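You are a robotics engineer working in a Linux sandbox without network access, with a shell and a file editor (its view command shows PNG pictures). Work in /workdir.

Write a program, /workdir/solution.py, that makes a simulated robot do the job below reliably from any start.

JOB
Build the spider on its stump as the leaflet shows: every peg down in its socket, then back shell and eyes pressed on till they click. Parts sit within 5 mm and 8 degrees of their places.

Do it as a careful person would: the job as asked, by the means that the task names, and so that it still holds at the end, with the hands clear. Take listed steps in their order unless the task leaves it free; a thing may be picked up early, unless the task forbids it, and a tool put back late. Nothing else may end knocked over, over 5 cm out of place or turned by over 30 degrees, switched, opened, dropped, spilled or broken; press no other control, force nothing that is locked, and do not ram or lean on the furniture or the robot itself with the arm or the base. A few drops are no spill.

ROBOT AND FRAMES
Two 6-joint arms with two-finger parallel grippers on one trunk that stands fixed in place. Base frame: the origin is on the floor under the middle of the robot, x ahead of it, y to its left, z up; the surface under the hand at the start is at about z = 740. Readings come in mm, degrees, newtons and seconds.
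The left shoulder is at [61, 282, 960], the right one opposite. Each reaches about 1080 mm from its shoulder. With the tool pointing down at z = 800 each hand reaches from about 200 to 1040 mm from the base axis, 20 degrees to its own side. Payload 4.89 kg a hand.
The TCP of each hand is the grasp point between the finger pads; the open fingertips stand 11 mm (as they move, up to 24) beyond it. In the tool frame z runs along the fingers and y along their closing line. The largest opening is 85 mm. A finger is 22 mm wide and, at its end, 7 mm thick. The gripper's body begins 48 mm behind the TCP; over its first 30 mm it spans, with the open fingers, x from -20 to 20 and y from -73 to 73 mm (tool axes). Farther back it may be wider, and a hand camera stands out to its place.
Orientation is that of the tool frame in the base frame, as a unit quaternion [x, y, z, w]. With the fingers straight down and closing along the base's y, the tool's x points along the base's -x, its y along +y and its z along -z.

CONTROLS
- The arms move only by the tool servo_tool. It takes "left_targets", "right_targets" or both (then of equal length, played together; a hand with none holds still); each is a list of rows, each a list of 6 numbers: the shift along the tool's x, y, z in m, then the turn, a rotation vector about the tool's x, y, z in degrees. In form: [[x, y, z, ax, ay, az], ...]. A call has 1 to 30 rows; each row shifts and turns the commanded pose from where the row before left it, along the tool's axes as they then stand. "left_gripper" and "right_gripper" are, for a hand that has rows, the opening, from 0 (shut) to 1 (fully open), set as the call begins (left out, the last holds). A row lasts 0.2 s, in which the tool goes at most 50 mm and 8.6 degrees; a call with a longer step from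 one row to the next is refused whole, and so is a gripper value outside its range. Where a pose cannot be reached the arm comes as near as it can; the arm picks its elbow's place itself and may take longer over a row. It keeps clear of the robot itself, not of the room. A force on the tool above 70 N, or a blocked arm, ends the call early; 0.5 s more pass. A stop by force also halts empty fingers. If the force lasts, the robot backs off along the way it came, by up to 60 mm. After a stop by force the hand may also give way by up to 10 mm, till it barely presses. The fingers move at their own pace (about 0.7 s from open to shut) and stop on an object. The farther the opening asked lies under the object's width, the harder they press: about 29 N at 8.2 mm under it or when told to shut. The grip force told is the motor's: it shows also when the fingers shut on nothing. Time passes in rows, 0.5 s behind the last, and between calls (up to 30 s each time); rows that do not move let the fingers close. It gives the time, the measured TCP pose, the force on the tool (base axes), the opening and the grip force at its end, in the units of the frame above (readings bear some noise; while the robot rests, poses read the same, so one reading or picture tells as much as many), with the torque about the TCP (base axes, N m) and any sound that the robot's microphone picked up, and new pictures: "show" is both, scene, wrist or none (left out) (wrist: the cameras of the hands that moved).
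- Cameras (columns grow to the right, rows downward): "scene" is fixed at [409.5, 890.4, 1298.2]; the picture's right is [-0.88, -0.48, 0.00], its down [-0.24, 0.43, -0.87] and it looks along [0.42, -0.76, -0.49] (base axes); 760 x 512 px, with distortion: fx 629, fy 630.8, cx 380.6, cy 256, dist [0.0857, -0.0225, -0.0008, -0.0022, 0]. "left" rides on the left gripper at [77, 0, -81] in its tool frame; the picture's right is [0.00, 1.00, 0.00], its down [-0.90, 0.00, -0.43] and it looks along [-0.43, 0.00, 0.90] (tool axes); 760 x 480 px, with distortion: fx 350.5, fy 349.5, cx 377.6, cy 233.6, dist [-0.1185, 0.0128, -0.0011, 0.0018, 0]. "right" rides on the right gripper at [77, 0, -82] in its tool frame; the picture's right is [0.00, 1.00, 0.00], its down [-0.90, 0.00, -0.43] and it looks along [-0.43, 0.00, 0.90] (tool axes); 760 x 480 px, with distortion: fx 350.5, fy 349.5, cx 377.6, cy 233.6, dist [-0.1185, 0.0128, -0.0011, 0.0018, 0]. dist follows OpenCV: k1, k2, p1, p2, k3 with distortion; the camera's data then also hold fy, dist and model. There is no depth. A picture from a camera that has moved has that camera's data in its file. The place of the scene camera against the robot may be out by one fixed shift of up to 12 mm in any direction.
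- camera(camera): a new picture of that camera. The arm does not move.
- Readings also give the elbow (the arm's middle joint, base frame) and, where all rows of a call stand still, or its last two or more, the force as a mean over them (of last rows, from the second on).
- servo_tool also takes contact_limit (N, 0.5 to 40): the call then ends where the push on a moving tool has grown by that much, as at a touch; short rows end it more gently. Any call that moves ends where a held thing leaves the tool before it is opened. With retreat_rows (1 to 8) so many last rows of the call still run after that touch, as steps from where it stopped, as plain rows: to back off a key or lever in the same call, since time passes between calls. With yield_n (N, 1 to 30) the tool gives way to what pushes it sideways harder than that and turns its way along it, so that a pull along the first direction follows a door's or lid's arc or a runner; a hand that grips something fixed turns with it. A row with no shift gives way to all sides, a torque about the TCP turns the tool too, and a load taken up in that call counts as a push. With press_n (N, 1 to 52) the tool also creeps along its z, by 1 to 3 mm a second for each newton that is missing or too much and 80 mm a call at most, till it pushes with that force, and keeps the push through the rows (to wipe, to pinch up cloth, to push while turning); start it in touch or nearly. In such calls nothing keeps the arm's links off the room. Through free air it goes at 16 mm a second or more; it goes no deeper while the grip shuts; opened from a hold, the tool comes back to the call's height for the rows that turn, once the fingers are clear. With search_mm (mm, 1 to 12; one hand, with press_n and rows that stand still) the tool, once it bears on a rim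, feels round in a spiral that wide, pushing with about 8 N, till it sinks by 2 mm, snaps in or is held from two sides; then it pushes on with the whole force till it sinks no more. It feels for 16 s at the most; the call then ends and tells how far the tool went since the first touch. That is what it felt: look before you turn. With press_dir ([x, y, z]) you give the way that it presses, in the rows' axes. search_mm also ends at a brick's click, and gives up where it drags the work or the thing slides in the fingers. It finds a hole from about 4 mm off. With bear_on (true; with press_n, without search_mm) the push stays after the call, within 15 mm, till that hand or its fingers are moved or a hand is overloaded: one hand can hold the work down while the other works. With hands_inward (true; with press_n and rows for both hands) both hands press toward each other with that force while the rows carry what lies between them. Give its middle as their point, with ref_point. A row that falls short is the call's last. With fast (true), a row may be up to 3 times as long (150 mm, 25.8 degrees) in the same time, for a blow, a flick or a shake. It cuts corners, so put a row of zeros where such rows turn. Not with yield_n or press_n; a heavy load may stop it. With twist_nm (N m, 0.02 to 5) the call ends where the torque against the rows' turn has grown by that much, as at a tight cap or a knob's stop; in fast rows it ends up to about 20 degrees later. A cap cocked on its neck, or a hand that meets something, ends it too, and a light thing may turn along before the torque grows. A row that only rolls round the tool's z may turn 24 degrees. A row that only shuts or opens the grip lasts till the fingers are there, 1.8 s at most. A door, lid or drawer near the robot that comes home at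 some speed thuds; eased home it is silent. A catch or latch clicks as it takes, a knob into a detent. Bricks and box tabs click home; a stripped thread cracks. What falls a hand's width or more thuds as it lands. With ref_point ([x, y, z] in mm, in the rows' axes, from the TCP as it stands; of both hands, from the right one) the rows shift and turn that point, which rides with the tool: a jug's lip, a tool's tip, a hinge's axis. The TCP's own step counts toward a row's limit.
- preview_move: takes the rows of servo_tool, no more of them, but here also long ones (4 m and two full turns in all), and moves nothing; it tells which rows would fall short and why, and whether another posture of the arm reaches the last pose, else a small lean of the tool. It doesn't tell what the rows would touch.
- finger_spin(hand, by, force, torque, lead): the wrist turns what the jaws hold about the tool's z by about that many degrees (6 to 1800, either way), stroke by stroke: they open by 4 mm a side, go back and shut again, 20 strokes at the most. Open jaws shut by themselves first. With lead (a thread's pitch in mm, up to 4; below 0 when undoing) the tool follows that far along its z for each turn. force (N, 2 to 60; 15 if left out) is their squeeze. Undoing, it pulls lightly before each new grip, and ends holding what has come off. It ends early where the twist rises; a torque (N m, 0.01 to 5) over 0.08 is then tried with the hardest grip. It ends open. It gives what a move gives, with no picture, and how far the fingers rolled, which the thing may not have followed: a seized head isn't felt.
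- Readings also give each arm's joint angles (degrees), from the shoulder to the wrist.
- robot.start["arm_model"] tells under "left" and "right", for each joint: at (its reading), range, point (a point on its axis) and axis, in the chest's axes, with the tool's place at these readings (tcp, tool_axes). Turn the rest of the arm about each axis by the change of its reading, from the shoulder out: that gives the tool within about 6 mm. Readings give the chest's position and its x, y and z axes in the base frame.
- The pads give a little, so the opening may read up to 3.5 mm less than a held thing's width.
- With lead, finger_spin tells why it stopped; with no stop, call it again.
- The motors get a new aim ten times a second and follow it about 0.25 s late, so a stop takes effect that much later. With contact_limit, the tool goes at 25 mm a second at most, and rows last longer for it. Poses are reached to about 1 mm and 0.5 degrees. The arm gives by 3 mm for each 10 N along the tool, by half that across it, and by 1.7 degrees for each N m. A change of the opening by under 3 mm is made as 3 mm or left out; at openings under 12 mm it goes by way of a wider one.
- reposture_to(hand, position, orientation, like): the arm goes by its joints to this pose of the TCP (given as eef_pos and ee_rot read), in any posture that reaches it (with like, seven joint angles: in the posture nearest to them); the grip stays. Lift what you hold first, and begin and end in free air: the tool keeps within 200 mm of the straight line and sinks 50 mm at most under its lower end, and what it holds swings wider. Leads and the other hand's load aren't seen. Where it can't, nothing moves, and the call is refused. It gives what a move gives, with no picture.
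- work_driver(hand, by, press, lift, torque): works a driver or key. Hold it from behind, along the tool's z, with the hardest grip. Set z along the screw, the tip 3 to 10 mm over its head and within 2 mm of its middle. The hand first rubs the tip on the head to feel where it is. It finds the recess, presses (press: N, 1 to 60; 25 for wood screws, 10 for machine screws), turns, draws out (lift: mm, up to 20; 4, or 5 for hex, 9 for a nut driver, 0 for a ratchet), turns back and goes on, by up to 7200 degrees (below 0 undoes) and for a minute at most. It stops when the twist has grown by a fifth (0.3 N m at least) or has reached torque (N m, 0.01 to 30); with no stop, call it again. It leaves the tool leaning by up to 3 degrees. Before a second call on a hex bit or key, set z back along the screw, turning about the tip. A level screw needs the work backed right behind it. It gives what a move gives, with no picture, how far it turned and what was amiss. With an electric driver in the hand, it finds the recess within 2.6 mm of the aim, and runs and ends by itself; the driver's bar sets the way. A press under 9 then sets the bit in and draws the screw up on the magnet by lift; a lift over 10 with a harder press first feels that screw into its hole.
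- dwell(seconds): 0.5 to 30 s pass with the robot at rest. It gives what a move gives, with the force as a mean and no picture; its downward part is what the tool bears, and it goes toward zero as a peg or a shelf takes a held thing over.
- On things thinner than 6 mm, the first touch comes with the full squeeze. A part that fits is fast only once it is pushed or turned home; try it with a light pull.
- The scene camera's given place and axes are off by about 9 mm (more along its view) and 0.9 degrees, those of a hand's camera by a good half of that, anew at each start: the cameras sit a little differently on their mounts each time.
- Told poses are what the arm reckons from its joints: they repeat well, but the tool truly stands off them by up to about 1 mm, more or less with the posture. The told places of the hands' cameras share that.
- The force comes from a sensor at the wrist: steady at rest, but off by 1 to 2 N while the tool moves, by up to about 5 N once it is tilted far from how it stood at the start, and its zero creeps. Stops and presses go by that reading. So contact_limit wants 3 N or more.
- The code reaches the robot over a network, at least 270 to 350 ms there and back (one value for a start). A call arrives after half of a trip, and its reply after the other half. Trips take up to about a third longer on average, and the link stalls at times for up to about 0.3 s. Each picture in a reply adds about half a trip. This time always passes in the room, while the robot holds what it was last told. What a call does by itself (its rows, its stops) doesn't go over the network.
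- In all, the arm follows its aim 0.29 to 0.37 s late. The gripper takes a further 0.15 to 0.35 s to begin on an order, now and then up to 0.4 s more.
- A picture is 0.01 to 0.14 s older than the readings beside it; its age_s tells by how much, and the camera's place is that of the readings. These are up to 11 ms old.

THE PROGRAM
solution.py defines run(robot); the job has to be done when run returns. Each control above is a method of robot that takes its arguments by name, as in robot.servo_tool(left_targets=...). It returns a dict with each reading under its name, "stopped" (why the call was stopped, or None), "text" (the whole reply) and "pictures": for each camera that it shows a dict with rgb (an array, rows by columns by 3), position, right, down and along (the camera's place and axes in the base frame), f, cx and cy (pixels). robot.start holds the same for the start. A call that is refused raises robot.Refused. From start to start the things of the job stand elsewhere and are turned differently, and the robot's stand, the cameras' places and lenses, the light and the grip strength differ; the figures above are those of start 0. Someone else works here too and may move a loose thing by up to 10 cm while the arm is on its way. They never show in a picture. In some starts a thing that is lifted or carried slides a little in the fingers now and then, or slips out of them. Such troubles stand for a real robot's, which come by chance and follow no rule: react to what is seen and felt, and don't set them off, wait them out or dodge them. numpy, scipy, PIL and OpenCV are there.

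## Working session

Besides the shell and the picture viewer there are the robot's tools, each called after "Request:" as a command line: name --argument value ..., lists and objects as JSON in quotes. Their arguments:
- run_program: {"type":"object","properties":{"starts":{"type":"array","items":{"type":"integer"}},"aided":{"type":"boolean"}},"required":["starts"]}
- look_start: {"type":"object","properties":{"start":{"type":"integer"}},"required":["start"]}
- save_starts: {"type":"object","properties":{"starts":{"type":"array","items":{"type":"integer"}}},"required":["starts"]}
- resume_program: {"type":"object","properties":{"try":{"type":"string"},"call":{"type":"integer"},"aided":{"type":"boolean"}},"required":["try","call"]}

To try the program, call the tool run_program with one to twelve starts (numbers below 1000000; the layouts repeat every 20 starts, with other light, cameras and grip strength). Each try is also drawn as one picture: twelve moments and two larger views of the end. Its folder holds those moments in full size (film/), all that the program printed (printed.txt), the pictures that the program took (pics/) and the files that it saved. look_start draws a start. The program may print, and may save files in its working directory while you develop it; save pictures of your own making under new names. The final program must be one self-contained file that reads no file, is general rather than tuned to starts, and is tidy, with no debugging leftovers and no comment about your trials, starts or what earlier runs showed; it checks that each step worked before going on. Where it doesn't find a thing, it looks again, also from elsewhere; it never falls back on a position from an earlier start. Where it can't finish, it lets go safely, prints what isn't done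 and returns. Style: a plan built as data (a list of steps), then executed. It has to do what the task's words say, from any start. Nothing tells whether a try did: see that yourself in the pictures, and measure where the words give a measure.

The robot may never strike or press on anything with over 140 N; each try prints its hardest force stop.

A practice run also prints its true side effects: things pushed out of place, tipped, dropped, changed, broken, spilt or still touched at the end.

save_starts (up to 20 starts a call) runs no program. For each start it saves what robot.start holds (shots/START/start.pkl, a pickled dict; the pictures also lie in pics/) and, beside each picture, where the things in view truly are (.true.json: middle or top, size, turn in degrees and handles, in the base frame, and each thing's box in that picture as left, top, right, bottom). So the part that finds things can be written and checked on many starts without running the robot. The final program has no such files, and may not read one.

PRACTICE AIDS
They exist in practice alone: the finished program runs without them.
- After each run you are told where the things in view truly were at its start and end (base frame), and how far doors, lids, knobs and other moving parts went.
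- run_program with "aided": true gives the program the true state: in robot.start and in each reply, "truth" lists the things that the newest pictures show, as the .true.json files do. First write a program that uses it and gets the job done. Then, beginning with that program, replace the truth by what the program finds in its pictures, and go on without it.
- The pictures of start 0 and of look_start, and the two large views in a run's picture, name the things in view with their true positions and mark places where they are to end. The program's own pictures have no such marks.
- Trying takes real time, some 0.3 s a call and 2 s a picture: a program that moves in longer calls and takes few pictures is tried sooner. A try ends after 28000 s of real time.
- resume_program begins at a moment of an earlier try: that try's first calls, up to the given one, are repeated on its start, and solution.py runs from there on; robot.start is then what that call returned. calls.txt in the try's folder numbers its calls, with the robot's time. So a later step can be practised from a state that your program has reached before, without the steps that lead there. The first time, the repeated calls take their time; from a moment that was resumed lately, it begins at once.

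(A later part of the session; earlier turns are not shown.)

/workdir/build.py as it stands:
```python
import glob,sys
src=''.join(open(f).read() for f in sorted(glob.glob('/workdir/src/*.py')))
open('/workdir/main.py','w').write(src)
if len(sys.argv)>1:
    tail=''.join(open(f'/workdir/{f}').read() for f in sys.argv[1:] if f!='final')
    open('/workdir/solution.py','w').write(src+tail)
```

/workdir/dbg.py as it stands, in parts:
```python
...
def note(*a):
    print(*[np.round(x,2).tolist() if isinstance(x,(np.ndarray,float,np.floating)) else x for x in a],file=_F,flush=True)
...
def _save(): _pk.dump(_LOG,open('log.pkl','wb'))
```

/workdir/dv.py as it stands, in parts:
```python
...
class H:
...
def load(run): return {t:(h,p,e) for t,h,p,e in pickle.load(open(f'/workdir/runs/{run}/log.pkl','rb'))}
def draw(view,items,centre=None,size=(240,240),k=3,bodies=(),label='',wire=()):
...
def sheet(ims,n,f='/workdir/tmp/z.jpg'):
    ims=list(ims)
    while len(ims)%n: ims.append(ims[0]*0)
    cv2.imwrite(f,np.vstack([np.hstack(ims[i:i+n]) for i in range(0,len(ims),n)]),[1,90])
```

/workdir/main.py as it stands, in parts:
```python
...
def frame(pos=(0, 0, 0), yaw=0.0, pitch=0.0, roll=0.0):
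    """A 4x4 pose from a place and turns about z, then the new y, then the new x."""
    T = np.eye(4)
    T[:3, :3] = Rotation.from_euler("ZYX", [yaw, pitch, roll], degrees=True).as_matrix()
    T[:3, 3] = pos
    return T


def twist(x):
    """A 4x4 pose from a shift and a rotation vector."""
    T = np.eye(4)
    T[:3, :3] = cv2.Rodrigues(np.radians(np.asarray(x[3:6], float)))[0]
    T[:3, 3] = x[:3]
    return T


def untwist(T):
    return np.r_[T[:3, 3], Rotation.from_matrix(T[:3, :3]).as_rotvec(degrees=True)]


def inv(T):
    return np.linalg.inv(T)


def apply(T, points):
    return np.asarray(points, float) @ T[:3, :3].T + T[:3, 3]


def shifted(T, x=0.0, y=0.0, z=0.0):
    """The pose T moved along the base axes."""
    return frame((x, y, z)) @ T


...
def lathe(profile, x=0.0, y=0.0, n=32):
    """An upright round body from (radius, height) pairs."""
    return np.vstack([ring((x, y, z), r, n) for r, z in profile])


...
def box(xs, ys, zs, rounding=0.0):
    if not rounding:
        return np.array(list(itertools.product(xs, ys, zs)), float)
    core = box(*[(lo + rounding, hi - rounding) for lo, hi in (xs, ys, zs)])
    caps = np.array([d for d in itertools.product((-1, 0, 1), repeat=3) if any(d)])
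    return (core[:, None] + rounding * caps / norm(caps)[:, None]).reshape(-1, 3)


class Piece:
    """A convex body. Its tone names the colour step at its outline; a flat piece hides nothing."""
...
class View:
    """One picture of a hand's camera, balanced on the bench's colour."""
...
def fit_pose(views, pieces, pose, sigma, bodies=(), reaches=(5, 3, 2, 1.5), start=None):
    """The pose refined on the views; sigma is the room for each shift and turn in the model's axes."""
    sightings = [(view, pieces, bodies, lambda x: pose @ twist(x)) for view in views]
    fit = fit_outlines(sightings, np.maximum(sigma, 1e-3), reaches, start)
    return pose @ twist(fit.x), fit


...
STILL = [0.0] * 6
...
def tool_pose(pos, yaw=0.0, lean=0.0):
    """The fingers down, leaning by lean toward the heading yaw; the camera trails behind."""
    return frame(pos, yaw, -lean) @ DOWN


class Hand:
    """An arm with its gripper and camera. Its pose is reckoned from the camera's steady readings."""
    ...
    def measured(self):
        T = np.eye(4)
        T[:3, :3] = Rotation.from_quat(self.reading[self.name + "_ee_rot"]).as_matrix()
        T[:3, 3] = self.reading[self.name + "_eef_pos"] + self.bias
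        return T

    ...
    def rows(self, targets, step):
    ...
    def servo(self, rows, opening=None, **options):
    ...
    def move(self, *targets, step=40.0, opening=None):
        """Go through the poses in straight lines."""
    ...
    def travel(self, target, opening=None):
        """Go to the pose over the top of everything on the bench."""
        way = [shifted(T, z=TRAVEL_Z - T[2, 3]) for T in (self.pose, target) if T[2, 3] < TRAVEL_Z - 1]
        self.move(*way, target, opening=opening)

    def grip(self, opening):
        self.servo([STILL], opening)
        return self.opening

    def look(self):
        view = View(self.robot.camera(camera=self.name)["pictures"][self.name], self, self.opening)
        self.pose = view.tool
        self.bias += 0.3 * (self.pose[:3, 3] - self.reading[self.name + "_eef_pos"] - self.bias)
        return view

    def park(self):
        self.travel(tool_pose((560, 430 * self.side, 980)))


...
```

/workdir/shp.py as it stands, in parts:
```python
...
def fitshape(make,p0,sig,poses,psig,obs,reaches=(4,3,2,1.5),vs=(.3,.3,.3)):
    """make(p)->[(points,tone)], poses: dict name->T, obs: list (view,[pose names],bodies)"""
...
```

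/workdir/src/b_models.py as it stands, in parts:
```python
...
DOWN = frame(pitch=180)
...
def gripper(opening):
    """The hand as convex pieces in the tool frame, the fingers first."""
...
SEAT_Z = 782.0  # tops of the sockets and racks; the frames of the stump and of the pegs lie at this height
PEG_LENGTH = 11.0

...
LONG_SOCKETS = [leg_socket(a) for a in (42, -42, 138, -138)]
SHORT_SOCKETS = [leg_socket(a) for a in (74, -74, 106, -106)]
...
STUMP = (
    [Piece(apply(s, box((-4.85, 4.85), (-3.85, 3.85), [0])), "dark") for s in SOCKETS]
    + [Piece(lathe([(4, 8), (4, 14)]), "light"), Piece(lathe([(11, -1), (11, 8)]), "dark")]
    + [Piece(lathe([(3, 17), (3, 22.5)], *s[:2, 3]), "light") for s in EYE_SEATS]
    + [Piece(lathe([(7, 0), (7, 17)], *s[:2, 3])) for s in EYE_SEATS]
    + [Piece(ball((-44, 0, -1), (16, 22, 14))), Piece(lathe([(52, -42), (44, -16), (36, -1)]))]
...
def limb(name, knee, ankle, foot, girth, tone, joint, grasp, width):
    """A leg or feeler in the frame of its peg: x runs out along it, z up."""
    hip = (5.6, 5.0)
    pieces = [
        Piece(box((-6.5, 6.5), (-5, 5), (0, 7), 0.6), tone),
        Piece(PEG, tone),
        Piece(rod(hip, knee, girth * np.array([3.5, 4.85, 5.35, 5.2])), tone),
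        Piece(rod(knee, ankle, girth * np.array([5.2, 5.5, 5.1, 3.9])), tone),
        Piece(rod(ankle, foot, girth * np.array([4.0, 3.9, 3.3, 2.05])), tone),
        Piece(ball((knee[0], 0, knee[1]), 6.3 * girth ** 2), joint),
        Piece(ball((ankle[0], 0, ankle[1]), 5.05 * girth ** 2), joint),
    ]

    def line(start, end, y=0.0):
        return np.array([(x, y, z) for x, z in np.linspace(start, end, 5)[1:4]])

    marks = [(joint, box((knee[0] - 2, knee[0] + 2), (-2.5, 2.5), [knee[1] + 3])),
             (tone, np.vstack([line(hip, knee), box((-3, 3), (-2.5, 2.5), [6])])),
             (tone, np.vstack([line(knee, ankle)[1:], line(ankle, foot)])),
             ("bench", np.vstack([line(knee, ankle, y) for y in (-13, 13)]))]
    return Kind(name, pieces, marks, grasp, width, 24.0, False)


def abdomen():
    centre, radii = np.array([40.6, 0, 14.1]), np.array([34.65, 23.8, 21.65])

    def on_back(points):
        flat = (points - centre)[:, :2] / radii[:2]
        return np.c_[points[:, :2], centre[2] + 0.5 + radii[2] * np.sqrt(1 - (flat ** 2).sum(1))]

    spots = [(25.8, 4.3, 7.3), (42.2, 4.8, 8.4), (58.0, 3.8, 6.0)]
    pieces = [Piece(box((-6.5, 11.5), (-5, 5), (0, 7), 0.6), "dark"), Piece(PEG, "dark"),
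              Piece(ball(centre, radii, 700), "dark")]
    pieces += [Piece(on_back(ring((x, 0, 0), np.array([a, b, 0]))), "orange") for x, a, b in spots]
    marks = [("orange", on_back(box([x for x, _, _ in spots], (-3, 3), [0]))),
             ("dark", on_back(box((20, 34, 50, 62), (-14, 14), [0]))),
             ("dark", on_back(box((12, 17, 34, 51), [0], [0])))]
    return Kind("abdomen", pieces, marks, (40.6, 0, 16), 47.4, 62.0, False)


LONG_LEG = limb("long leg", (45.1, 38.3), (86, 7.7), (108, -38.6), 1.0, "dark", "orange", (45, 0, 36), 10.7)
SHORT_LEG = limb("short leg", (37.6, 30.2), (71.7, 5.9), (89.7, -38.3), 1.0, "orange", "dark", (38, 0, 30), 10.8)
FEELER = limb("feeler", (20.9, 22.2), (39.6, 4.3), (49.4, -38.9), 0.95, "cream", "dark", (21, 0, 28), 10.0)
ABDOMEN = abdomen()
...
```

```bash
cd /workdir && cat > t9.py <<'E'
from dv import *
L=load('008_start7');h=H([0.21,2.89,-2.37,-0.32,-0.44,-0.07])
tags=list(L);print(tags)
V=lambda t:View(L[t][1],h,L[t][2]['w'])
K=LONG_LEG;ims=[]
for t in tags[1:7]:
    v=V(t);G=DOWN@frame((-45.7,0,-35.6),pitch=.9)
    P,f=fit_pose([v],K.pieces,v.tool@G,(3,1,3,1,5,1),reaches=(8,5,3,2,1.5));print(t,untwist(inv(v.tool@DOWN)@P),f.support,f.spread,[ (x['centre'],x['tilt']) for x in L[t][2]['truth'] if x['name'].startswith('long') and x['centre'][2]>790],apply(P,[52,0,1]))
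    ims.append(draw(v,[(K.pieces,P)],apply(P,[17,0,14]),(110,300),4,label=t))
sheet(ims,6)
E
python3 t9.py
```

```text
['0_pick', '1_hover', '2_hover', '3_hover', '4_hover', '5_hover', '6_hover', '7_hover', '8_hover', '9_hover', '10_hover', '11_hover', '12_pick', '13_hover', '14_hover', '15_hover', '16_hover', '17_hover', '18_hover', '19_hover', '20_hover', '21_hover', '22_hover', '23_hover', '24_job', '25_hover', '26_hover']
1_hover [-45.19   0.4  -35.46   0.36   1.33  -0.48] 0.7378048780487805 [0.52 0.09 0.57 0.43 0.32 0.19] [([886.0, 130.0, 804.0], 1)] [886.15 130.84 803.21]
2_hover [-46.71   0.46 -33.99   0.4    2.16  -0.55] 0.7407407407407407 [0.22 0.1  0.45 0.43 0.32 0.19] [([885.0, 129.0, 803.0], 1)] [884.16 129.63 803.44]
3_hover [-46.56   0.47 -35.13   0.45   2.31  -0.51] 0.7204968944099379 [0.34 0.09 1.1  0.45 0.69 0.2 ] [([885.0, 129.0, 803.0], 1)] [884.65 130.36 802.26]
4_hover [-47.76   0.33 -34.29   0.43   3.77  -0.32] 0.6851851851851852 [0.36 0.09 1.11 0.64 0.81 0.38] [([883.0, 129.0, 804.0], 3)] [883.4  129.9  802.81]
5_hover [-49.04   0.41 -31.91   0.32   3.02  -0.49] 0.6440677966101694 [0.36 0.09 0.88 0.67 0.93 0.41] [([883.0, 128.0, 803.0], 7)] [883.51 129.38 804.58]
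6_hover [-49.31   0.43 -31.74   0.37   4.85  -0.44] 0.6993865030674846 [0.35 0.09 1.03 0.66 0.61 0.38] [([884.0, 128.0, 802.0], 7)] [884.43 129.77 802.68]
```

View /workdir/tmp/z.jpg

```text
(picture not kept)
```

```bash
cd /workdir && cat > exp3.py <<'E'
def run(robot):
    try: job(robot)
    finally: _save()
def job(robot):
    L,R=Hand(robot,'left'),Hand(robot,'right');Y=76.28
    L.mount=twist([0.21,2.89,-2.37,-0.32,-0.44,-0.07]);S=L.stump=frame((824.47,76.28,781.96),-0.13)
    R.park()
    def held(K,G):
        v=L.look();P,f=fit_pose([v],K.pieces,v.tool@G,(1.,.7,.5,1,.7,1));note('held',untwist(inv(G)@inv(v.tool)@P),f.support,f.spread);return inv(v.tool)@P
    for K,src,goal,grasp in((LONG_LEG,270,LONG_SOCKETS[0],(38,0,36)),(SHORT_LEG,225,SHORT_SOCKETS[2],(32,0,30)),(ABDOMEN,430,LONG_SOCKETS[3],(36,0,16))):
        P=frame((779.9,Y+src,782.1),pitch=.9) if K is not ABDOMEN else frame((789.3,Y+src,782.1))
        T=tool_pose(apply(P,grasp));L.travel(shifted(T,z=40),K.opening);v=L.look();P,f=fit_pose([v],K.pieces,P,(2,2,.3,.5,.3,1));note('rack',untwist(P),f.support)
        L.move(tool_pose(apply(P,grasp)),step=15);note('open',L.measured()[:3,3]);L.grip(0);note('shut',L.measured()[:3,3],L.force);v=L.look();G=inv(v.tool)@P
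        P2,f=fit_pose([v],K.pieces,P,(1,1,.3,1,.5,1));note('closed',untwist(inv(P)@P2),f.support)
        L.move(shifted(L.pose,z=16),step=5);L.travel(tool_pose((720,200,925)));G1=held(K,G);G0=G;G=G1
        L.travel(shifted(S@goal@inv(G),z=19));v=L.look();S2,g=fit_pose([v],STUMP,S,(1.5,1.5,.3,.05,.05,.5),[(K.pieces,v.tool@G)],(3,2,1.5));note('stump',untwist(inv(S)@S2),g.support)
        at=lambda:untwist(inv(S2@goal)@L.measured()@G)
        offs=[(0,0),(.5,0),(-.5,0),(0,.5),(0,-.5),(1,0),(-1,0),(0,1),(0,-1),(1.5,0),(-1.5,0),(0,1.5),(0,-1.5),(0,0)]
        for off in offs:
            T=S2@goal@frame((*off,0))@inv(G)
            L.move(shifted(T,z=13),step=5);L.servo([STILL]*2);f0=L.force;tr=[]
            for z in(11.8,10.8,9.8,8.8,7.5):
                L.servo(L.rows([shifted(T,z=z)],5)+[STILL]*3);df=(S2@goal)[:3,:3].T@(L.force-f0);tr.append((at()[:3].round(1).tolist(),df.round(1).tolist()))
                if df[2]>2.5: break
            note(K.name,off,'IN ' if z==7.5 and df[2]<2.5 else 'RIM',*tr[1:])
        L.move(shifted(T,z=14),step=5);L.travel(tool_pose((720,200,925)));G=held(K,G)
        T=S2@goal@inv(G);L.travel(shifted(T,z=13));note('before',at());note(L.servo(L.rows([shifted(T,z=-1.5)],.6),contact_limit=3.5)['stopped'] is not None,at(),L.force)
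        L.grip(K.width+7);L.move(shifted(L.pose,z=45),step=15);v=L.look();P,f=fit_pose([v],K.pieces,S2@goal,(2,2,2,3,3,3));note('seated',untwist(inv(S2@goal)@P),f.support)
    L.park()
E
python3 build.py dbg.py exp3.py
```

```text
(no output)
```

Request:
run_program --starts '[7]' --aided true

```text
start 7: the program ran to its end; ended at 566 s after 328 calls; force stops 0; side effects: none; picture: runs/009_start7/film.png
truly, at the start (base frame, mm): long spider leg middle [832.0, 346.0, 783.0], turned 0.0 degrees; long spider leg middle [832.0, 436.0, 783.0], turned 0.0 degrees; long spider leg middle [832.0, -194.0, 783.0], turned 0.0 degrees; long spider leg middle [832.0, -284.0, 783.0], turned 0.0 degrees; short spider leg middle [823.0, 301.0, 779.0], turned 0.0 degrees; short spider leg middle [823.0, 391.0, 779.0], turned 0.0 degrees; short spider leg middle [823.0, -149.0, 779.0], turned 0.0 degrees; short spider leg middle [823.0, -239.0, 779.0], turned 0.0 degrees; spider feeler middle [803.0, 256.0, 775.0], turned 0.0 degrees; spider feeler middle [803.0, -104.0, 775.0], turned 0.0 degrees; spider abdomen middle [824.0, 506.0, 794.0], turned 0.0 degrees; back shell middle [644.0, -152.0, 755.0], turned -36.0 degrees; spider eye middle [770.0, -410.0, 748.0], turned -171.0 degrees; spider eye middle [993.0, -254.0, 748.0], turned -142.0 degrees
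truly, at the end (base frame, mm): long spider leg middle [884.0, 128.0, 789.0], turned 42.0 degrees; long spider leg middle [832.0, 436.0, 783.0], turned 0.0 degrees; long spider leg middle [832.0, -194.0, 783.0], turned 0.0 degrees; long spider leg middle [832.0, -284.0, 783.0], turned 0.0 degrees; short spider leg middle [805.0, 146.0, 779.0], turned 106.0 degrees; short spider leg middle [823.0, 391.0, 779.0], turned 0.0 degrees; short spider leg middle [823.0, -149.0, 779.0], turned 0.0 degrees; short spider leg middle [823.0, -239.0, 779.0], turned 0.0 degrees; spider feeler middle [803.0, 256.0, 775.0], turned 0.0 degrees; spider feeler middle [803.0, -104.0, 775.0], turned 0.0 degrees; spider abdomen middle [764.0, 28.0, 761.0], turned -173.0 degrees; back shell middle [644.0, -152.0, 755.0], turned -36.0 degrees; spider eye middle [770.0, -410.0, 748.0], turned -171.0 degrees; spider eye middle [993.0, -254.0, 748.0], turned -142.0 degrees; shipping label middle [765.0, -758.0, 815.0], turned -90.0 degrees; clip box middle [658.0, -773.0, 754.0], turned -86.0 degrees
```

```bash
cd /workdir && cut -c1-260 runs/009_start7/dev.txt | grep -v '^look' | tr -d ',' 
```

```text
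rack [780.12 346.25 782.14 -0.04 0.82 -0.13] 0.93
open [818.64 346.4 817.79]
shut [818.64 346.4 817.99] [0.8 0.6 0.8]
closed [-0.01 -0.31 0.02 -0.04 -0.04 0.07] 0.83
held [-0.17 -0.29 -0.01 0.03 -0.2 0.11] 0.75 [0.26 0.09 0.43 0.56 0.28 0.22]
stump [-0.13 0.17 0.17 0.0 0.0 0.04] 1.0
long leg (0 0) IN  ([0.6 -0.2 11.0] [0.6 -0.3 -0.4]) ([0.4 -0.4 10.1] [0.2 -0.6 0.4]) ([0.5 -0.4 9.0] [-0.1 -0.1 0.5]) ([0.5 -0.4 7.2] [0.1 0.3 -0.1])
long leg (0.5 0) IN  ([1.1 -0.1 10.8] [-0.9 -0.9 1.3]) ([0.8 0.1 9.5] [-0.9 -0.7 0.0]) ([1.0 -0.0 8.3] [-0.3 -0.8 -0.2]) ([1.0 -0.2 7.4] [0.0 -1.8 0.2])
long leg (-0.5 0) IN  ([0.1 -0.5 10.9] [0.7 -0.6 0.3]) ([0.2 -0.5 10.7] [0.9 -0.7 1.8]) ([0.2 -0.3 8.1] [1.2 -0.6 -0.9]) ([0.2 -0.0 7.6] [0.7 -2.2 0.3])
long leg (0 0.5) IN  ([0.1 0.1 10.5] [0.0 -0.1 0.7]) ([0.0 0.3 9.3] [0.1 -0.8 0.3]) ([0.4 0.1 8.6] [0.5 -0.9 0.7]) ([0.3 0.1 7.5] [0.2 -0.8 0.3])
long leg (0 -0.5) IN  ([0.3 0.1 10.4] [-0.2 0.3 -0.1]) ([0.1 0.0 9.6] [-0.2 0.5 -0.3]) ([0.1 0.1 8.4] [-0.7 0.1 -0.4]) ([0.2 0.0 7.5] [-0.3 0.4 -0.3])
long leg (1 0) IN  ([1.3 0.3 10.8] [-0.5 -0.7 0.4]) ([1.2 0.2 10.6] [-0.4 -0.9 2.4]) ([1.0 -0.1 8.3] [0.1 -0.9 0.0]) ([1.2 0.3 7.2] [-0.2 -0.6 -0.7])
long leg (-1 0) RIM ([-0.4 0.4 11.2] [1.1 -0.2 1.7]) ([-0.3 0.5 10.9] [1.5 0.2 2.4]) ([0.2 0.4 10.5] [2.1 0.1 3.7])
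long leg (0 1) RIM ([0.6 0.8 11.0] [-0.3 -0.5 0.9]) ([0.7 0.6 10.6] [-0.3 -1.2 2.7])
long leg (0 -1) RIM ([0.2 -0.4 10.7] [-0.0 0.6 0.7]) ([0.5 -0.5 10.3] [1.2 0.3 2.4]) ([0.6 -0.4 10.3] [1.0 0.6 2.8])
long leg (1.5 0) IN  ([1.8 -0.3 10.9] [0.8 -0.6 0.9]) ([1.7 -0.3 9.8] [0.3 -1.0 0.2]) ([1.8 0.0 8.4] [0.5 -0.2 0.1]) ([2.0 0.0 7.6] [0.7 -0.7 0.9])
long leg (-1.5 0) RIM ([-0.8 0.2 10.7] [-0.5 -0.5 0.5]) ([-0.8 0.2 10.5] [-0.3 -0.7 2.5])
long leg (0 1.5) RIM ([0.5 1.7 10.8] [0.5 0.6 0.1]) ([0.6 1.7 10.6] [1.2 0.3 2.0]) ([0.9 1.7 10.0] [1.7 0.1 3.6])
long leg (0 -1.5) RIM ([0.8 -1.1 10.6] [0.1 0.3 0.3]) ([0.7 -0.9 9.8] [-0.2 0.8 -0.0]) ([0.8 -1.1 9.6] [0.4 0.4 2.3]) ([1.0 -1.1 8.8] [1.0 0.4 3.1])
long leg (0 0) IN  ([0.5 0.4 10.8] [-1.0 0.7 -0.0]) ([0.7 0.4 9.7] [-0.8 0.5 -0.4]) ([0.8 0.2 8.8] [-1.1 0.7 -0.7]) ([0.9 0.2 8.6] [-0.2 0.3 1.3])
held [-0.89 -0.02 -0.07 0.07 0.34 0.12] 0.67 [0.25 0.11 0.43 0.67 0.39 0.36]
before [-0.18 -0.25 12.91 0.15 0.09 -0.2]
   ! 180.1 ['stopped in row 15 (left hand): the force on the tool changed by as much as '] [876.2 122.35 825.42] [0.5 0.3 -0.9] 10.8
True [0.31 -0.54 7.11 0.08 0.24 -0.2] [0.5 0.3 -0.9]
seated [-0.2 -0.83 0.69 0.08 2.24 0.0] 0.65
rack [780.41 301.15 782.02 0.02 1.01 -0.08] 0.93
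open [812.49 300.97 811.41]
shut [812.49 300.97 811.61] [0.5 0.2 0.2]
closed [-0.21 0.3 0.07 0.02 -0.15 -0.18] 0.78
held [0.5 0.33 0.01 0.14 0.3 -0.19] 0.78 [0.38 0.09 0.36 0.49 0.25 0.16]
stump [-0.07 0.31 0.24 0.0 0.01 0.02] 0.94
short leg (0 0) RIM ([-0.2 -0.3 10.9] [0.5 -0.2 1.1]) ([0.2 -0.3 10.4] [0.8 -0.3 2.7])
short leg (0.5 0) RIM ([0.3 -0.1 10.7] [-0.3 -0.4 0.5]) ([0.5 -0.2 10.4] [0.5 0.1 2.7])
short leg (-0.5 0) RIM ([-0.4 -0.8 11.2] [-0.3 -1.1 -0.3]) ([-0.2 -0.9 10.9] [0.9 -1.4 1.9]) ([-0.1 -0.6 10.7] [2.7 -2.0 4.1])
short leg (0 0.5) IN  ([0.8 0.4 10.5] [-0.3 0.8 0.6]) ([0.7 0.3 9.9] [0.6 0.3 1.7]) ([1.0 0.1 8.7] [0.4 0.1 0.7]) ([0.9 0.1 7.7] [0.4 0.9 0.5])
short leg (0 -0.5) RIM ([0.3 -0.8 10.6] [-0.1 0.9 0.9]) ([0.4 -0.9 10.2] [1.1 0.6 2.4]) ([0.6 -0.7 10.1] [0.8 0.6 3.0])
short leg (1 0) IN  ([1.4 0.2 11.0] [0.5 0.8 0.5]) ([1.4 0.1 10.0] [0.0 0.5 -0.2]) ([1.4 0.3 9.0] [-0.2 0.3 -0.4]) ([1.4 -0.0 7.2] [0.5 -0.2 -0.0])
short leg (-1 0) RIM ([-0.1 -0.1 11.0] [0.9 0.0 0.8]) ([0.1 -0.2 10.8] [1.8 0.1 3.0])
short leg (0 1) RIM ([0.6 0.5 11.2] [-0.4 0.0 1.0]) ([0.8 0.6 10.2] [-0.5 -0.5 1.5]) ([0.8 0.4 10.1] [-0.1 -0.8 3.1])
short leg (0 -1) RIM ([0.8 -1.1 11.2] [-0.1 0.3 0.4]) ([0.5 -0.9 10.3] [0.0 0.0 1.0]) ([0.6 -0.8 10.1] [0.5 0.2 2.6])
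short leg (1.5 0) IN  ([2.2 -0.5 10.6] [-0.8 0.3 -0.2]) ([2.0 -0.5 10.0] [-0.8 0.8 -0.0]) ([1.7 -0.5 9.8] [-0.6 0.5 1.9]) ([2.0 0.2 7.5] [-1.8 0.1 0.0])
short leg (-1.5 0) RIM ([-0.6 -0.4 10.7] [0.7 -0.1 0.6]) ([-0.6 -0.4 10.7] [1.1 -0.2 2.6])
short leg (0 1.5) RIM ([0.7 0.9 10.8] [-0.0 0.3 0.4]) ([0.9 0.9 10.0] [-0.1 -0.1 1.6]) ([0.9 0.7 9.9] [0.8 0.1 3.3])
short leg (0 -1.5) RIM ([1.0 -2.3 10.9] [0.0 -0.3 -0.7]) ([0.9 -2.3 10.8] [0.2 -0.9 1.7]) ([1.1 -2.3 10.0] [1.0 -0.6 3.0])
short leg (0 0) RIM ([1.0 -0.2 11.1] [0.3 -0.1 -0.9]) ([0.7 -0.1 9.8] [0.5 -0.3 -0.4]) ([1.0 -0.1 9.6] [2.3 0.1 1.7]) ([1.6 -0.1 8.9] [3.1 0.0 3.2])
held [-0.39 -0.05 0.01 0.01 1.05 -0.0] 0.63 [0.45 0.1 0.4 0.66 0.41 0.3]
before [0.19 0.79 12.8 0.09 0.2 -0.18]
   ! 352.8 ['stopped in row 9 (left hand): the force on the tool changed by as much as w'] [807.02 135.66 822.06] [0.1 -0.2 0.8] 10.8
True [0.69 0.59 9.25 0.16 0.11 -0.18] [0.1 -0.2 0.8]
seated [1.9 -0.04 -2.42 0.04 1.22 0.21] 0.94
rack [789.7 506.05 782.11 -0.07 0.28 -0.07] 0.77
open [825.47 505.87 797.9]
shut [825.57 505.87 798.3] [0.4 -0.4 3.1]
closed [-0.19 -0.25 0.2 -0.32 0.14 -0.37] 0.62
held [-0.05 -0.31 0.06 -0.17 0.32 -0.07] 0.61 [0.16 0.06 0.18 0.27 0.16 0.14]
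stump [-0.22 0.04 0.02 0.0 0.01 0.03] 0.87
abdomen (0 0) IN  ([-0.5 0.2 11.3] [0.3 0.2 0.7]) ([-0.4 -0.0 10.2] [0.3 0.3 0.6]) ([-0.3 -0.1 9.3] [0.0 0.6 -0.3]) ([-0.5 -0.0 8.0] [-0.2 0.3 0.3])
abdomen (0.5 0) IN  ([-0.5 0.1 11.0] [0.3 0.4 -0.8]) ([-0.5 0.1 9.9] [-0.8 0.2 -0.8]) ([-0.3 0.4 8.9] [-0.4 -0.2 -0.8]) ([-0.4 -0.1 7.8] [-0.4 0.5 -0.1])
abdomen (-0.5 0) RIM ([-1.4 -0.2 11.7] [0.5 -0.5 1.5]) ([-1.2 -0.1 10.9] [1.3 -0.9 2.4]) ([-0.8 -0.2 10.5] [1.5 -0.4 3.2])
abdomen (0 0.5) IN  ([-0.7 -0.1 11.2] [-0.5 0.6 -0.5]) ([-0.9 -0.2 10.3] [0.5 0.2 0.3]) ([-0.6 -0.3 8.8] [0.3 1.1 -0.1]) ([-0.4 0.2 8.1] [0.0 -0.1 -0.4])
abdomen (0 -0.5) IN  ([-0.2 -0.6 10.9] [-0.5 -0.8 0.5]) ([-0.2 -0.6 11.0] [-0.2 -0.9 0.5]) ([-0.3 -0.1 9.1] [-0.5 0.0 0.0]) ([-0.0 -0.1 7.9] [-0.5 -0.4 -0.0])
abdomen (1 0) IN  ([0.8 -0.0 11.2] [-0.8 -0.9 0.3]) ([0.5 0.1 10.7] [-1.3 -0.4 0.0]) ([0.1 0.2 10.1] [-2.3 -0.3 1.4]) ([0.3 0.0 7.8] [-1.7 -0.4 -0.1])
abdomen (-1 0) RIM ([-1.6 -0.4 11.9] [-0.5 -0.1 1.3]) ([-1.4 -0.4 11.0] [-0.5 -0.7 1.0]) ([-1.1 -0.3 10.5] [0.5 -0.8 2.5]) ([-0.7 -0.2 9.4] [1.0 -0.7 3.5])
abdomen (0 1) IN  ([-0.1 0.7 11.4] [0.1 0.2 0.5]) ([-0.2 0.8 10.0] [-0.2 1.0 0.7]) ([-0.1 0.6 9.3] [-0.3 -0.3 0.8]) ([-0.1 0.4 9.0] [0.1 -0.6 2.5])
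abdomen (0 -1) RIM ([-0.3 -0.7 11.3] [-0.5 0.3 0.8]) ([-0.5 -0.7 10.4] [0.1 0.0 0.6]) ([-0.4 -0.8 9.3] [0.1 0.2 0.8]) ([-0.4 -0.5 9.0] [0.2 0.7 2.7])
abdomen (1.5 0) IN  ([1.4 -0.4 11.6] [0.5 0.5 0.7]) ([1.3 -0.3 10.5] [0.1 0.0 1.1]) ([1.5 -0.2 9.4] [0.4 -0.1 0.8]) ([1.1 -0.3 8.6] [-0.9 0.1 2.1])
abdomen (-1.5 0) RIM ([-2.2 -0.2 11.2] [-0.6 -0.2 0.5]) ([-2.0 -0.2 10.4] [-0.1 0.2 0.4]) ([-1.9 -0.3 9.7] [0.1 0.2 1.6]) ([-1.7 -0.3 9.5] [0.5 0.2 3.2])
abdomen (0 1.5) IN  ([-0.2 1.6 11.1] [0.2 -0.1 -0.1]) ([-0.2 1.5 10.1] [0.3 0.0 -0.0]) ([-0.2 1.6 9.1] [0.5 -0.5 -0.2]) ([-0.2 1.4 8.8] [0.3 -0.7 1.6])
abdomen (0 -1.5) IN  ([-0.4 -1.3 11.1] [0.0 -0.8 0.1]) ([-0.5 -1.1 10.2] [0.4 -1.0 0.2]) ([-0.2 -1.2 9.1] [0.1 -0.3 -0.2]) ([-0.4 -0.7 8.4] [-0.0 0.6 1.6])
abdomen (0 0) IN  ([-0.7 -0.0 11.2] [0.6 0.0 -0.2]) ([-0.5 0.1 10.3] [0.1 -0.5 0.4]) ([-0.7 -0.0 9.3] [-0.1 -0.2 0.2]) ([-0.5 0.1 8.5] [1.2 -0.1 0.3])
held [0.24 0.01 0.13 0.7 1.24 0.11] 0.47 [0.17 0.08 0.26 0.4 0.26 0.18]
before [0.53 1.32 14.09 0.39 -0.31 0.08]
   ! 556.6 ['stopped in row 14 (left hand): the force on the tool changed by as much as '] [776.02 31.42 806.88] [0.3 0.0 0.6] 47.5
True [0.74 1.09 7.61 0.28 -0.27 0.08] [0.3 0.0 0.6]
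seated [1.13 -0.99 -0.04 0.13 0.02 1.07] 0.15
```

```bash
cd /workdir && cat > t10.py <<'E'
from shp import *
L9=load('009_start7');h9=H([0.21,2.89,-2.37,-0.32,-0.44,-0.07])
for t,(hn,p,e) in L9.items(): print(t,[(x['name'][:5],x['centre'],x['tilt'],x['foot_top_z']) for x in e['truth'] if abs(x['centre'][1]-76)<100 and 'leaf' not in x['name']])
L=load('007_start7');M=pickle.load(open('tmp/m7.pkl','rb'));h={k:H(untwist(v[0])) for k,v in M.items()}
V=lambda t:View(L[t][1],h[L[t][0]],L[t][2]['w']);ims=[]
for n,K,g in(('long',LONG_LEG,(47.2,33.7)),('short',SHORT_LEG,(40.3,28.2)),('feeler',FEELER,(22.3,26.2)),('abd',ABDOMEN,(41.5,16))):
    def mk(p): return [(box((p[0],p[1]),(-5,5),(0,7),.6),'any'),(box((p[2],p[3]),(-3.5,3.5),(-p[4],.5),.6),'any')]+[(q.points,q.tone) for q in K.pieces[2:]]
    tool=V(n+'held').tool;fg=[(gripper(K.width)[:6],tool)]
    obs=[(V(n+'side'),['s'],fg)]+([(V(n+'side2'),['s'],fg)] if n!='abd' else [])
    p,P,at,sd=fitshape(mk,np.r_[-6.5,6.5 if n!='abd' else 11.5,-4.5,4.5,11],[1]*5,{'s':tool@DOWN@frame((-g[0],0,-g[1]),pitch=.9)},{'s':[3,1,3,.5,2,.5]},obs,(4,3,2,1.5));print(n,p,sd,untwist(P['s']))
    v=obs[0][0];ims.append(draw(v,[([Piece(a,b) for a,b in mk(p)],at('s',0))],apply(at('s',0),[0,0,-2]),(60,60),8,fg))
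for t in list(L9)[5::6]:
    v=View(L9[t][1],h9,18);ims.append(draw(v,[],(824,76,782),(240,240),2))
sheet(ims,4)
E
python3 t10.py | grep -v reach
```

```text
0_job []
1_job []
2_held []
3_job [('long ', [886.0, 131.0, 803.0], 0, [760.0, 845.0])]
4_held []
5_job [('long ', [884.0, 128.0, 789.0], 7, [740.0, 838.0])]
6_job [('long ', [884.0, 128.0, 789.0], 7, [740.0, 838.0])]
7_job [('long ', [884.0, 128.0, 789.0], 7, [740.0, 838.0])]
8_held [('long ', [884.0, 128.0, 789.0], 7, [740.0, 838.0])]
9_job [('long ', [884.0, 128.0, 789.0], 7, [740.0, 838.0]), ('short', [805.0, 144.0, 799.0], 0, [761.0, 838.0])]
10_held [('long ', [884.0, 128.0, 789.0], 7, [740.0, 838.0])]
11_job [('long ', [884.0, 128.0, 789.0], 7, [740.0, 838.0]), ('short', [805.0, 146.0, 779.0], 1, [740.0, 818.0])]
12_job [('long ', [884.0, 128.0, 789.0], 7, [740.0, 838.0]), ('short', [805.0, 146.0, 779.0], 1, [740.0, 818.0])]
13_job [('long ', [884.0, 128.0, 789.0], 7, [740.0, 838.0]), ('short', [805.0, 146.0, 779.0], 1, [740.0, 818.0])]
14_held [('long ', [884.0, 128.0, 789.0], 7, [740.0, 838.0]), ('short', [805.0, 146.0, 779.0], 1, [740.0, 818.0])]
15_job [('long ', [884.0, 128.0, 789.0], 7, [740.0, 838.0]), ('short', [805.0, 146.0, 779.0], 1, [740.0, 818.0]), ('spide', [778.0, 33.0, 812.0], 0, [787.0, 836.0])]
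16_held [('long ', [884.0, 128.0, 789.0], 7, [740.0, 838.0]), ('short', [805.0, 146.0, 779.0], 1, [740.0, 818.0])]
17_job [('long ', [884.0, 128.0, 789.0], 7, [740.0, 838.0]), ('short', [805.0, 146.0, 779.0], 1, [740.0, 818.0]), ('spide', [764.0, 28.0, 761.0], 148, [723.0, 800.0])]
long [-6.27  6.19 -4.89  4.03 11.48] [0.24 0.28 0.2  0.21 0.19] [712.32 149.05 894.99   0.08  -0.01   0.17]
short [-6.68  6.08 -5.08  3.8  11.55] [0.26 0.28 0.23 0.23 0.19] [719.65 150.44 902.76  -0.16   0.89   0.11]
feeler [-6.25  6.63 -4.74  4.15 11.66] [0.24 0.54 0.22 0.21 0.21] [738.41 150.88 904.02  -0.4    1.5   -0.17]
abd [-6.38 12.01 -3.76  4.96 11.66] [0.27 0.53 0.24 0.3  0.22] [716.01 150.57 912.75   0.3    0.57   0.01]
```

View /workdir/tmp/z.jpg

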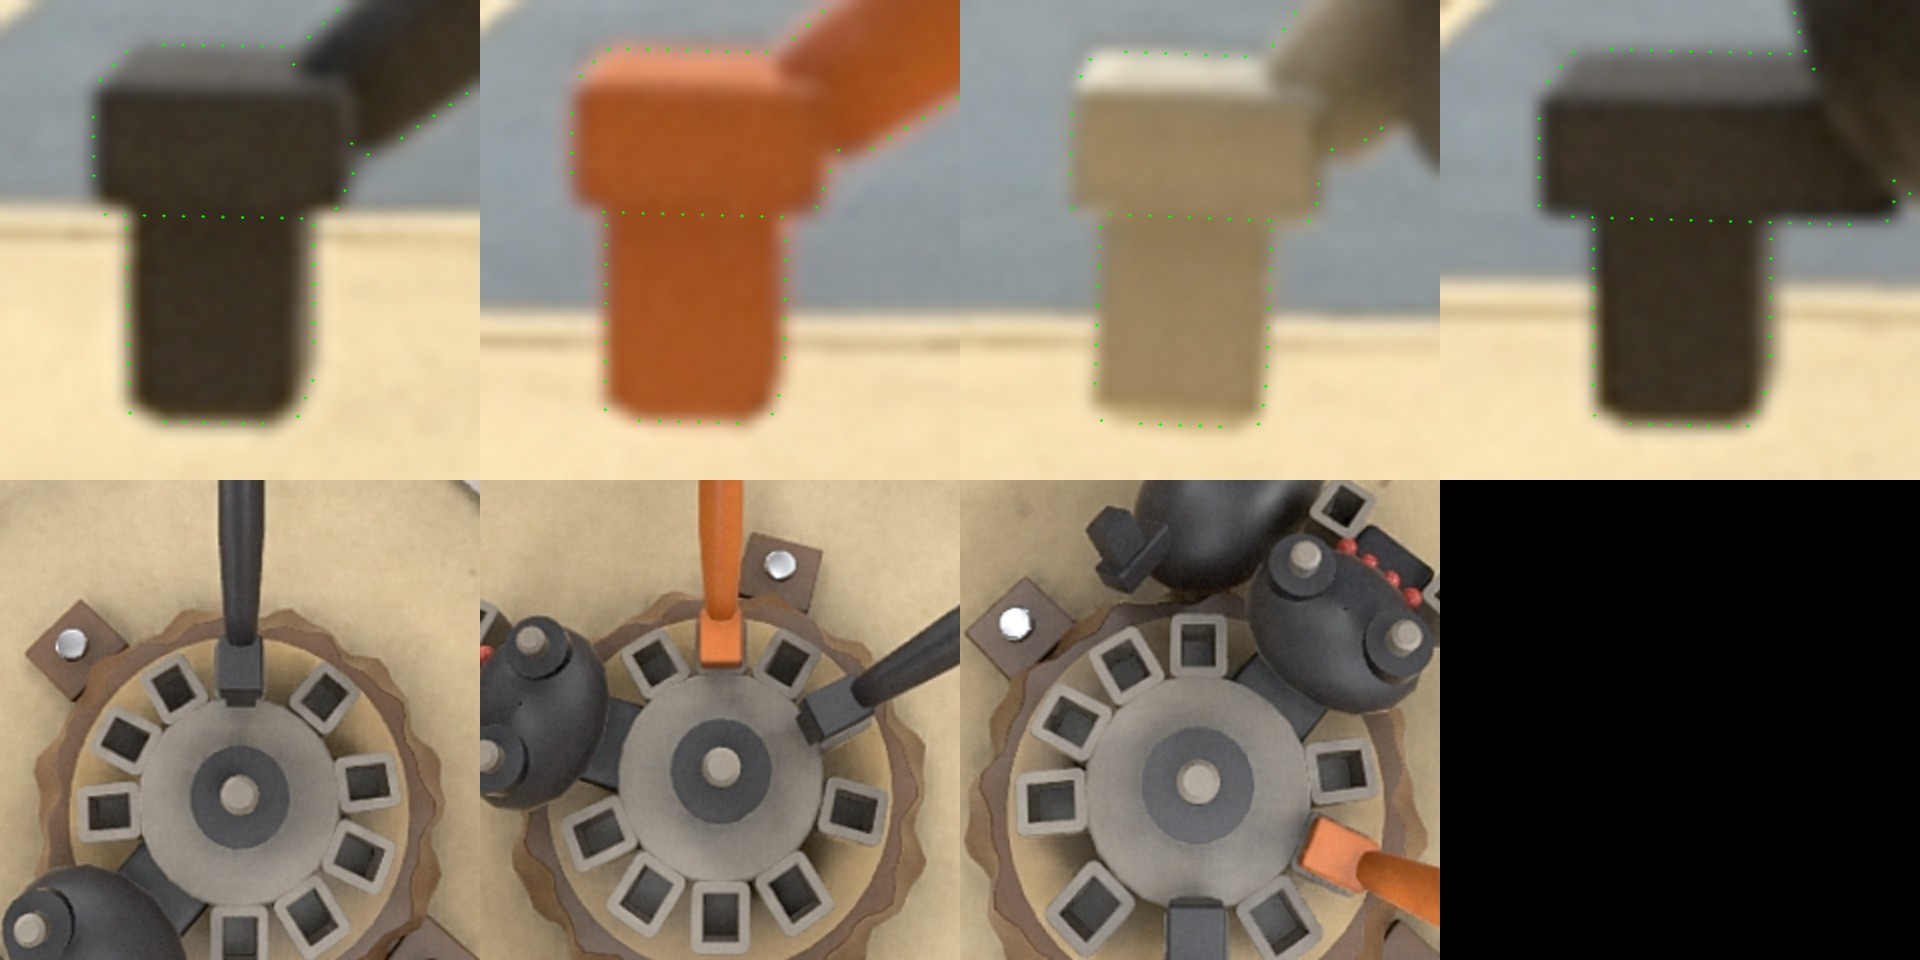

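```bash
cd /workdir && python3 - <<'E'
s=open('src/b_models.py').read()
s=s.replace("PEG_LENGTH = 11.0","PEG_LENGTH = 11.5")
s=s.replace("hip = (5.6, 5.0)","hip = (6.1, 5.0)").replace("Piece(box((-6.5, 6.5), (-5, 5), (0, 7), 0.6), tone)","Piece(box((-6, 7), (-5, 5), (0, 7), 0.6), tone)")
s=s.replace("(45.1, 38.3), (86, 7.7), (108, -38.6)","(45.6, 38.3), (86.5, 7.7), (108.5, -38.6)").replace("(37.6, 30.2), (71.7, 5.9), (89.7, -38.3)","(38.1, 30.2), (72.2, 5.9), (90.2, -38.3)").replace("(20.9, 22.2), (39.6, 4.3), (49.4, -38.9)","(21.4, 22.2), (40.1, 4.3), (49.9, -38.9)")
s=s.replace("np.array([40.6, 0, 14.1])","np.array([40.0, 0, 14.1])").replace("[(25.8, 4.3, 7.3), (42.2, 4.8, 8.4), (58.0, 3.8, 6.0)]","[(25.2, 4.3, 7.3), (41.6, 4.8, 8.4), (57.4, 3.8, 6.0)]").replace("box((-6.5, 11.5), (-5, 5), (0, 7), 0.6)","box((-7, 11.5), (-5, 5), (0, 7), 0.6)").replace("(40.6, 0, 16)","(40, 0, 16)")
open('src/b_models.py','w').write(s)
E
python3 build.py
cat > t11.py <<'E'
from shp import *
L=load('007_start7');M=pickle.load(open('tmp/m7.pkl','rb'));h={k:H(untwist(v[0])) for k,v in M.items()}
V=lambda t:View(L[t][1],h[L[t][0]],L[t][2]['w'])
def mk(p):
    S=[frame((p[0],0,0))]+[frame(yaw=s*a)@frame((r,0,0)) for a,r in((p[1],p[2]),(p[3],p[4]),(p[5],p[6]),(p[7],p[8])) for s in(1,-1)]+[frame((p[9],s*p[10],0),s*p[11]) for s in(1,-1)]
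    return [(apply(s,box((-p[12],p[12]),(-p[13],p[13]),[0])),'dark') for s in S]+[(lathe([(p[14],8),(p[14],p[15])]),'light'),(lathe([(p[16],-1),(p[16],p[17])]),'dark')]+[(lathe([(p[18],17),(p[18],p[19])],p[20],s*p[21]),'light') for s in(1,-1)]+[(q.points,None) for q in STUMP[-4:]]
p0=np.r_[31,42,30,74,30,106,30,138,30,-72,17,174,4.85,3.85,4,14,11,8,3,22.5,-46,12.5]
for hn in M:
  obs=[(V(t),['s'],[]) for t in L if t.startswith('cal'+hn)]
  p,P,at,sd=fitshape(mk,p0,[1]*len(p0),{'s':M[hn][1]},{'s':[1,1,1,.1,.1,1]},obs,(2,1.5,1.5));print(p,'\n',sd,untwist(P['s']))
L9=load('009_start7');h9=H([0.21,2.89,-2.37,-0.32,-0.44,-0.07]);S=frame((824.47,76.28,781.96),-0.13)
v=View(L9['11_job'][1],h9,18);S2,g=fit_pose([v],STUMP,S,(1.5,1.5,.3,.05,.05,.5),[],(3,2,1.5));goal=S2@SHORT_SOCKETS[2]
for sg in((2,2,.01,2,2,2),(2,2,2,2,2,2)):
  P,f=fit_pose([v],SHORT_LEG.pieces,goal@frame(pitch=1),sg);print(untwist(inv(goal)@P),f.support,f.spread,untwist(inv(S)@S2))
for t,K,g in(('2_held',LONG_LEG,(38,0,36)),('8_held',SHORT_LEG,(32,0,30)),('14_held',ABDOMEN,(36,0,16))):
  n=int(t.split('_')[0]);v0=View(L9[f'{n-2}_job'][1],h9,K.opening);v1=View(L9[f'{n-1}_job'][1],h9,K.width);v=View(L9[t][1],h9,K.width)
  P,f=fit_pose([v0],K.pieces,frame((780.4 if K is not ABDOMEN else 790,v0.tool[1,3],782.1),pitch=.9*(K is not ABDOMEN)),(2,2,.3,.5,.3,1));G=inv(v1.tool)@P;print(t,untwist(P),f.support)
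  for w in(v1,v):
    P2,f=fit_pose([w],K.pieces,w.tool@G,(1.,.7,.5,1,.7,1));print('   ',untwist(inv(w.tool@G)@P2),f.support)
E
python3 t11.py | grep -v reach
```

```text
[ 31.01  42.02  30.01  74.03  30.01 106.02  30.01 138.01  30.01 -72.09  17.03 174.06   4.81   3.82   4.03  13.22  10.95   7.67   2.98  22.31 -46.05  12.54] 
 [0.08 0.07 0.06 0.09 0.05 0.08 0.05 0.07 0.06 0.1  0.04 0.54 0.02 0.01 0.05 0.21 0.04 0.12 0.04 0.12 0.08 0.05] [824.42  76.29 781.92   0.03   0.07  -0.11]
[ 31.05  41.99  30.05  73.96  30.02 105.99  30.   137.97  30.02 -72.07  17.03 174.14   4.72   3.72   4.04  13.4   10.92   7.58   2.98  22.34 -46.04  12.55] 
 [0.1  0.11 0.08 0.13 0.07 0.12 0.07 0.11 0.08 0.12 0.04 0.6  0.02 0.02 0.08 0.33 0.06 0.14 0.06 0.16 0.11 0.07] [824.73  75.73 783.37  -0.03   0.03   0.16]
[ 0.27 -0.01 -0.   -0.03  1.33  0.22] 0.855072463768116 [0.24 0.14 0.01 0.5  0.42 0.2 ] [ 0.13 -0.07 -0.1   0.    0.01  0.03]
[ 1.89  0.05 -2.16  0.06  1.22  0.19] 0.9318181818181818 [0.41 0.12 0.71 0.47 0.44 0.19] [ 0.13 -0.07 -0.1   0.    0.01  0.03]
2_held [779.78 346.26 782.13  -0.02   0.87  -0.12] 0.8855421686746988
    [-0.16 -0.31  0.05 -0.04 -0.09  0.06] 0.8169014084507042
    [-0.06 -0.29  0.    0.01 -0.09  0.09] 0.7943262411347518
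8_held [779.66 301.14 782.09  -0.02   0.97  -0.08] 0.8733333333333333
    [-0.03  0.32  0.26  0.13  0.01 -0.2 ] 0.8015873015873016
    [ 0.31  0.32  0.24  0.12  0.26 -0.18] 0.8387096774193549
14_held [790.28 506.04 782.13  -0.07   0.29  -0.07] 0.761744966442953
    [-0.37 -0.26  0.38 -0.31  0.29 -0.36] 0.6202898550724638
    [-0.22 -0.32  0.21 -0.17  0.42 -0.12] 0.6184971098265896
```

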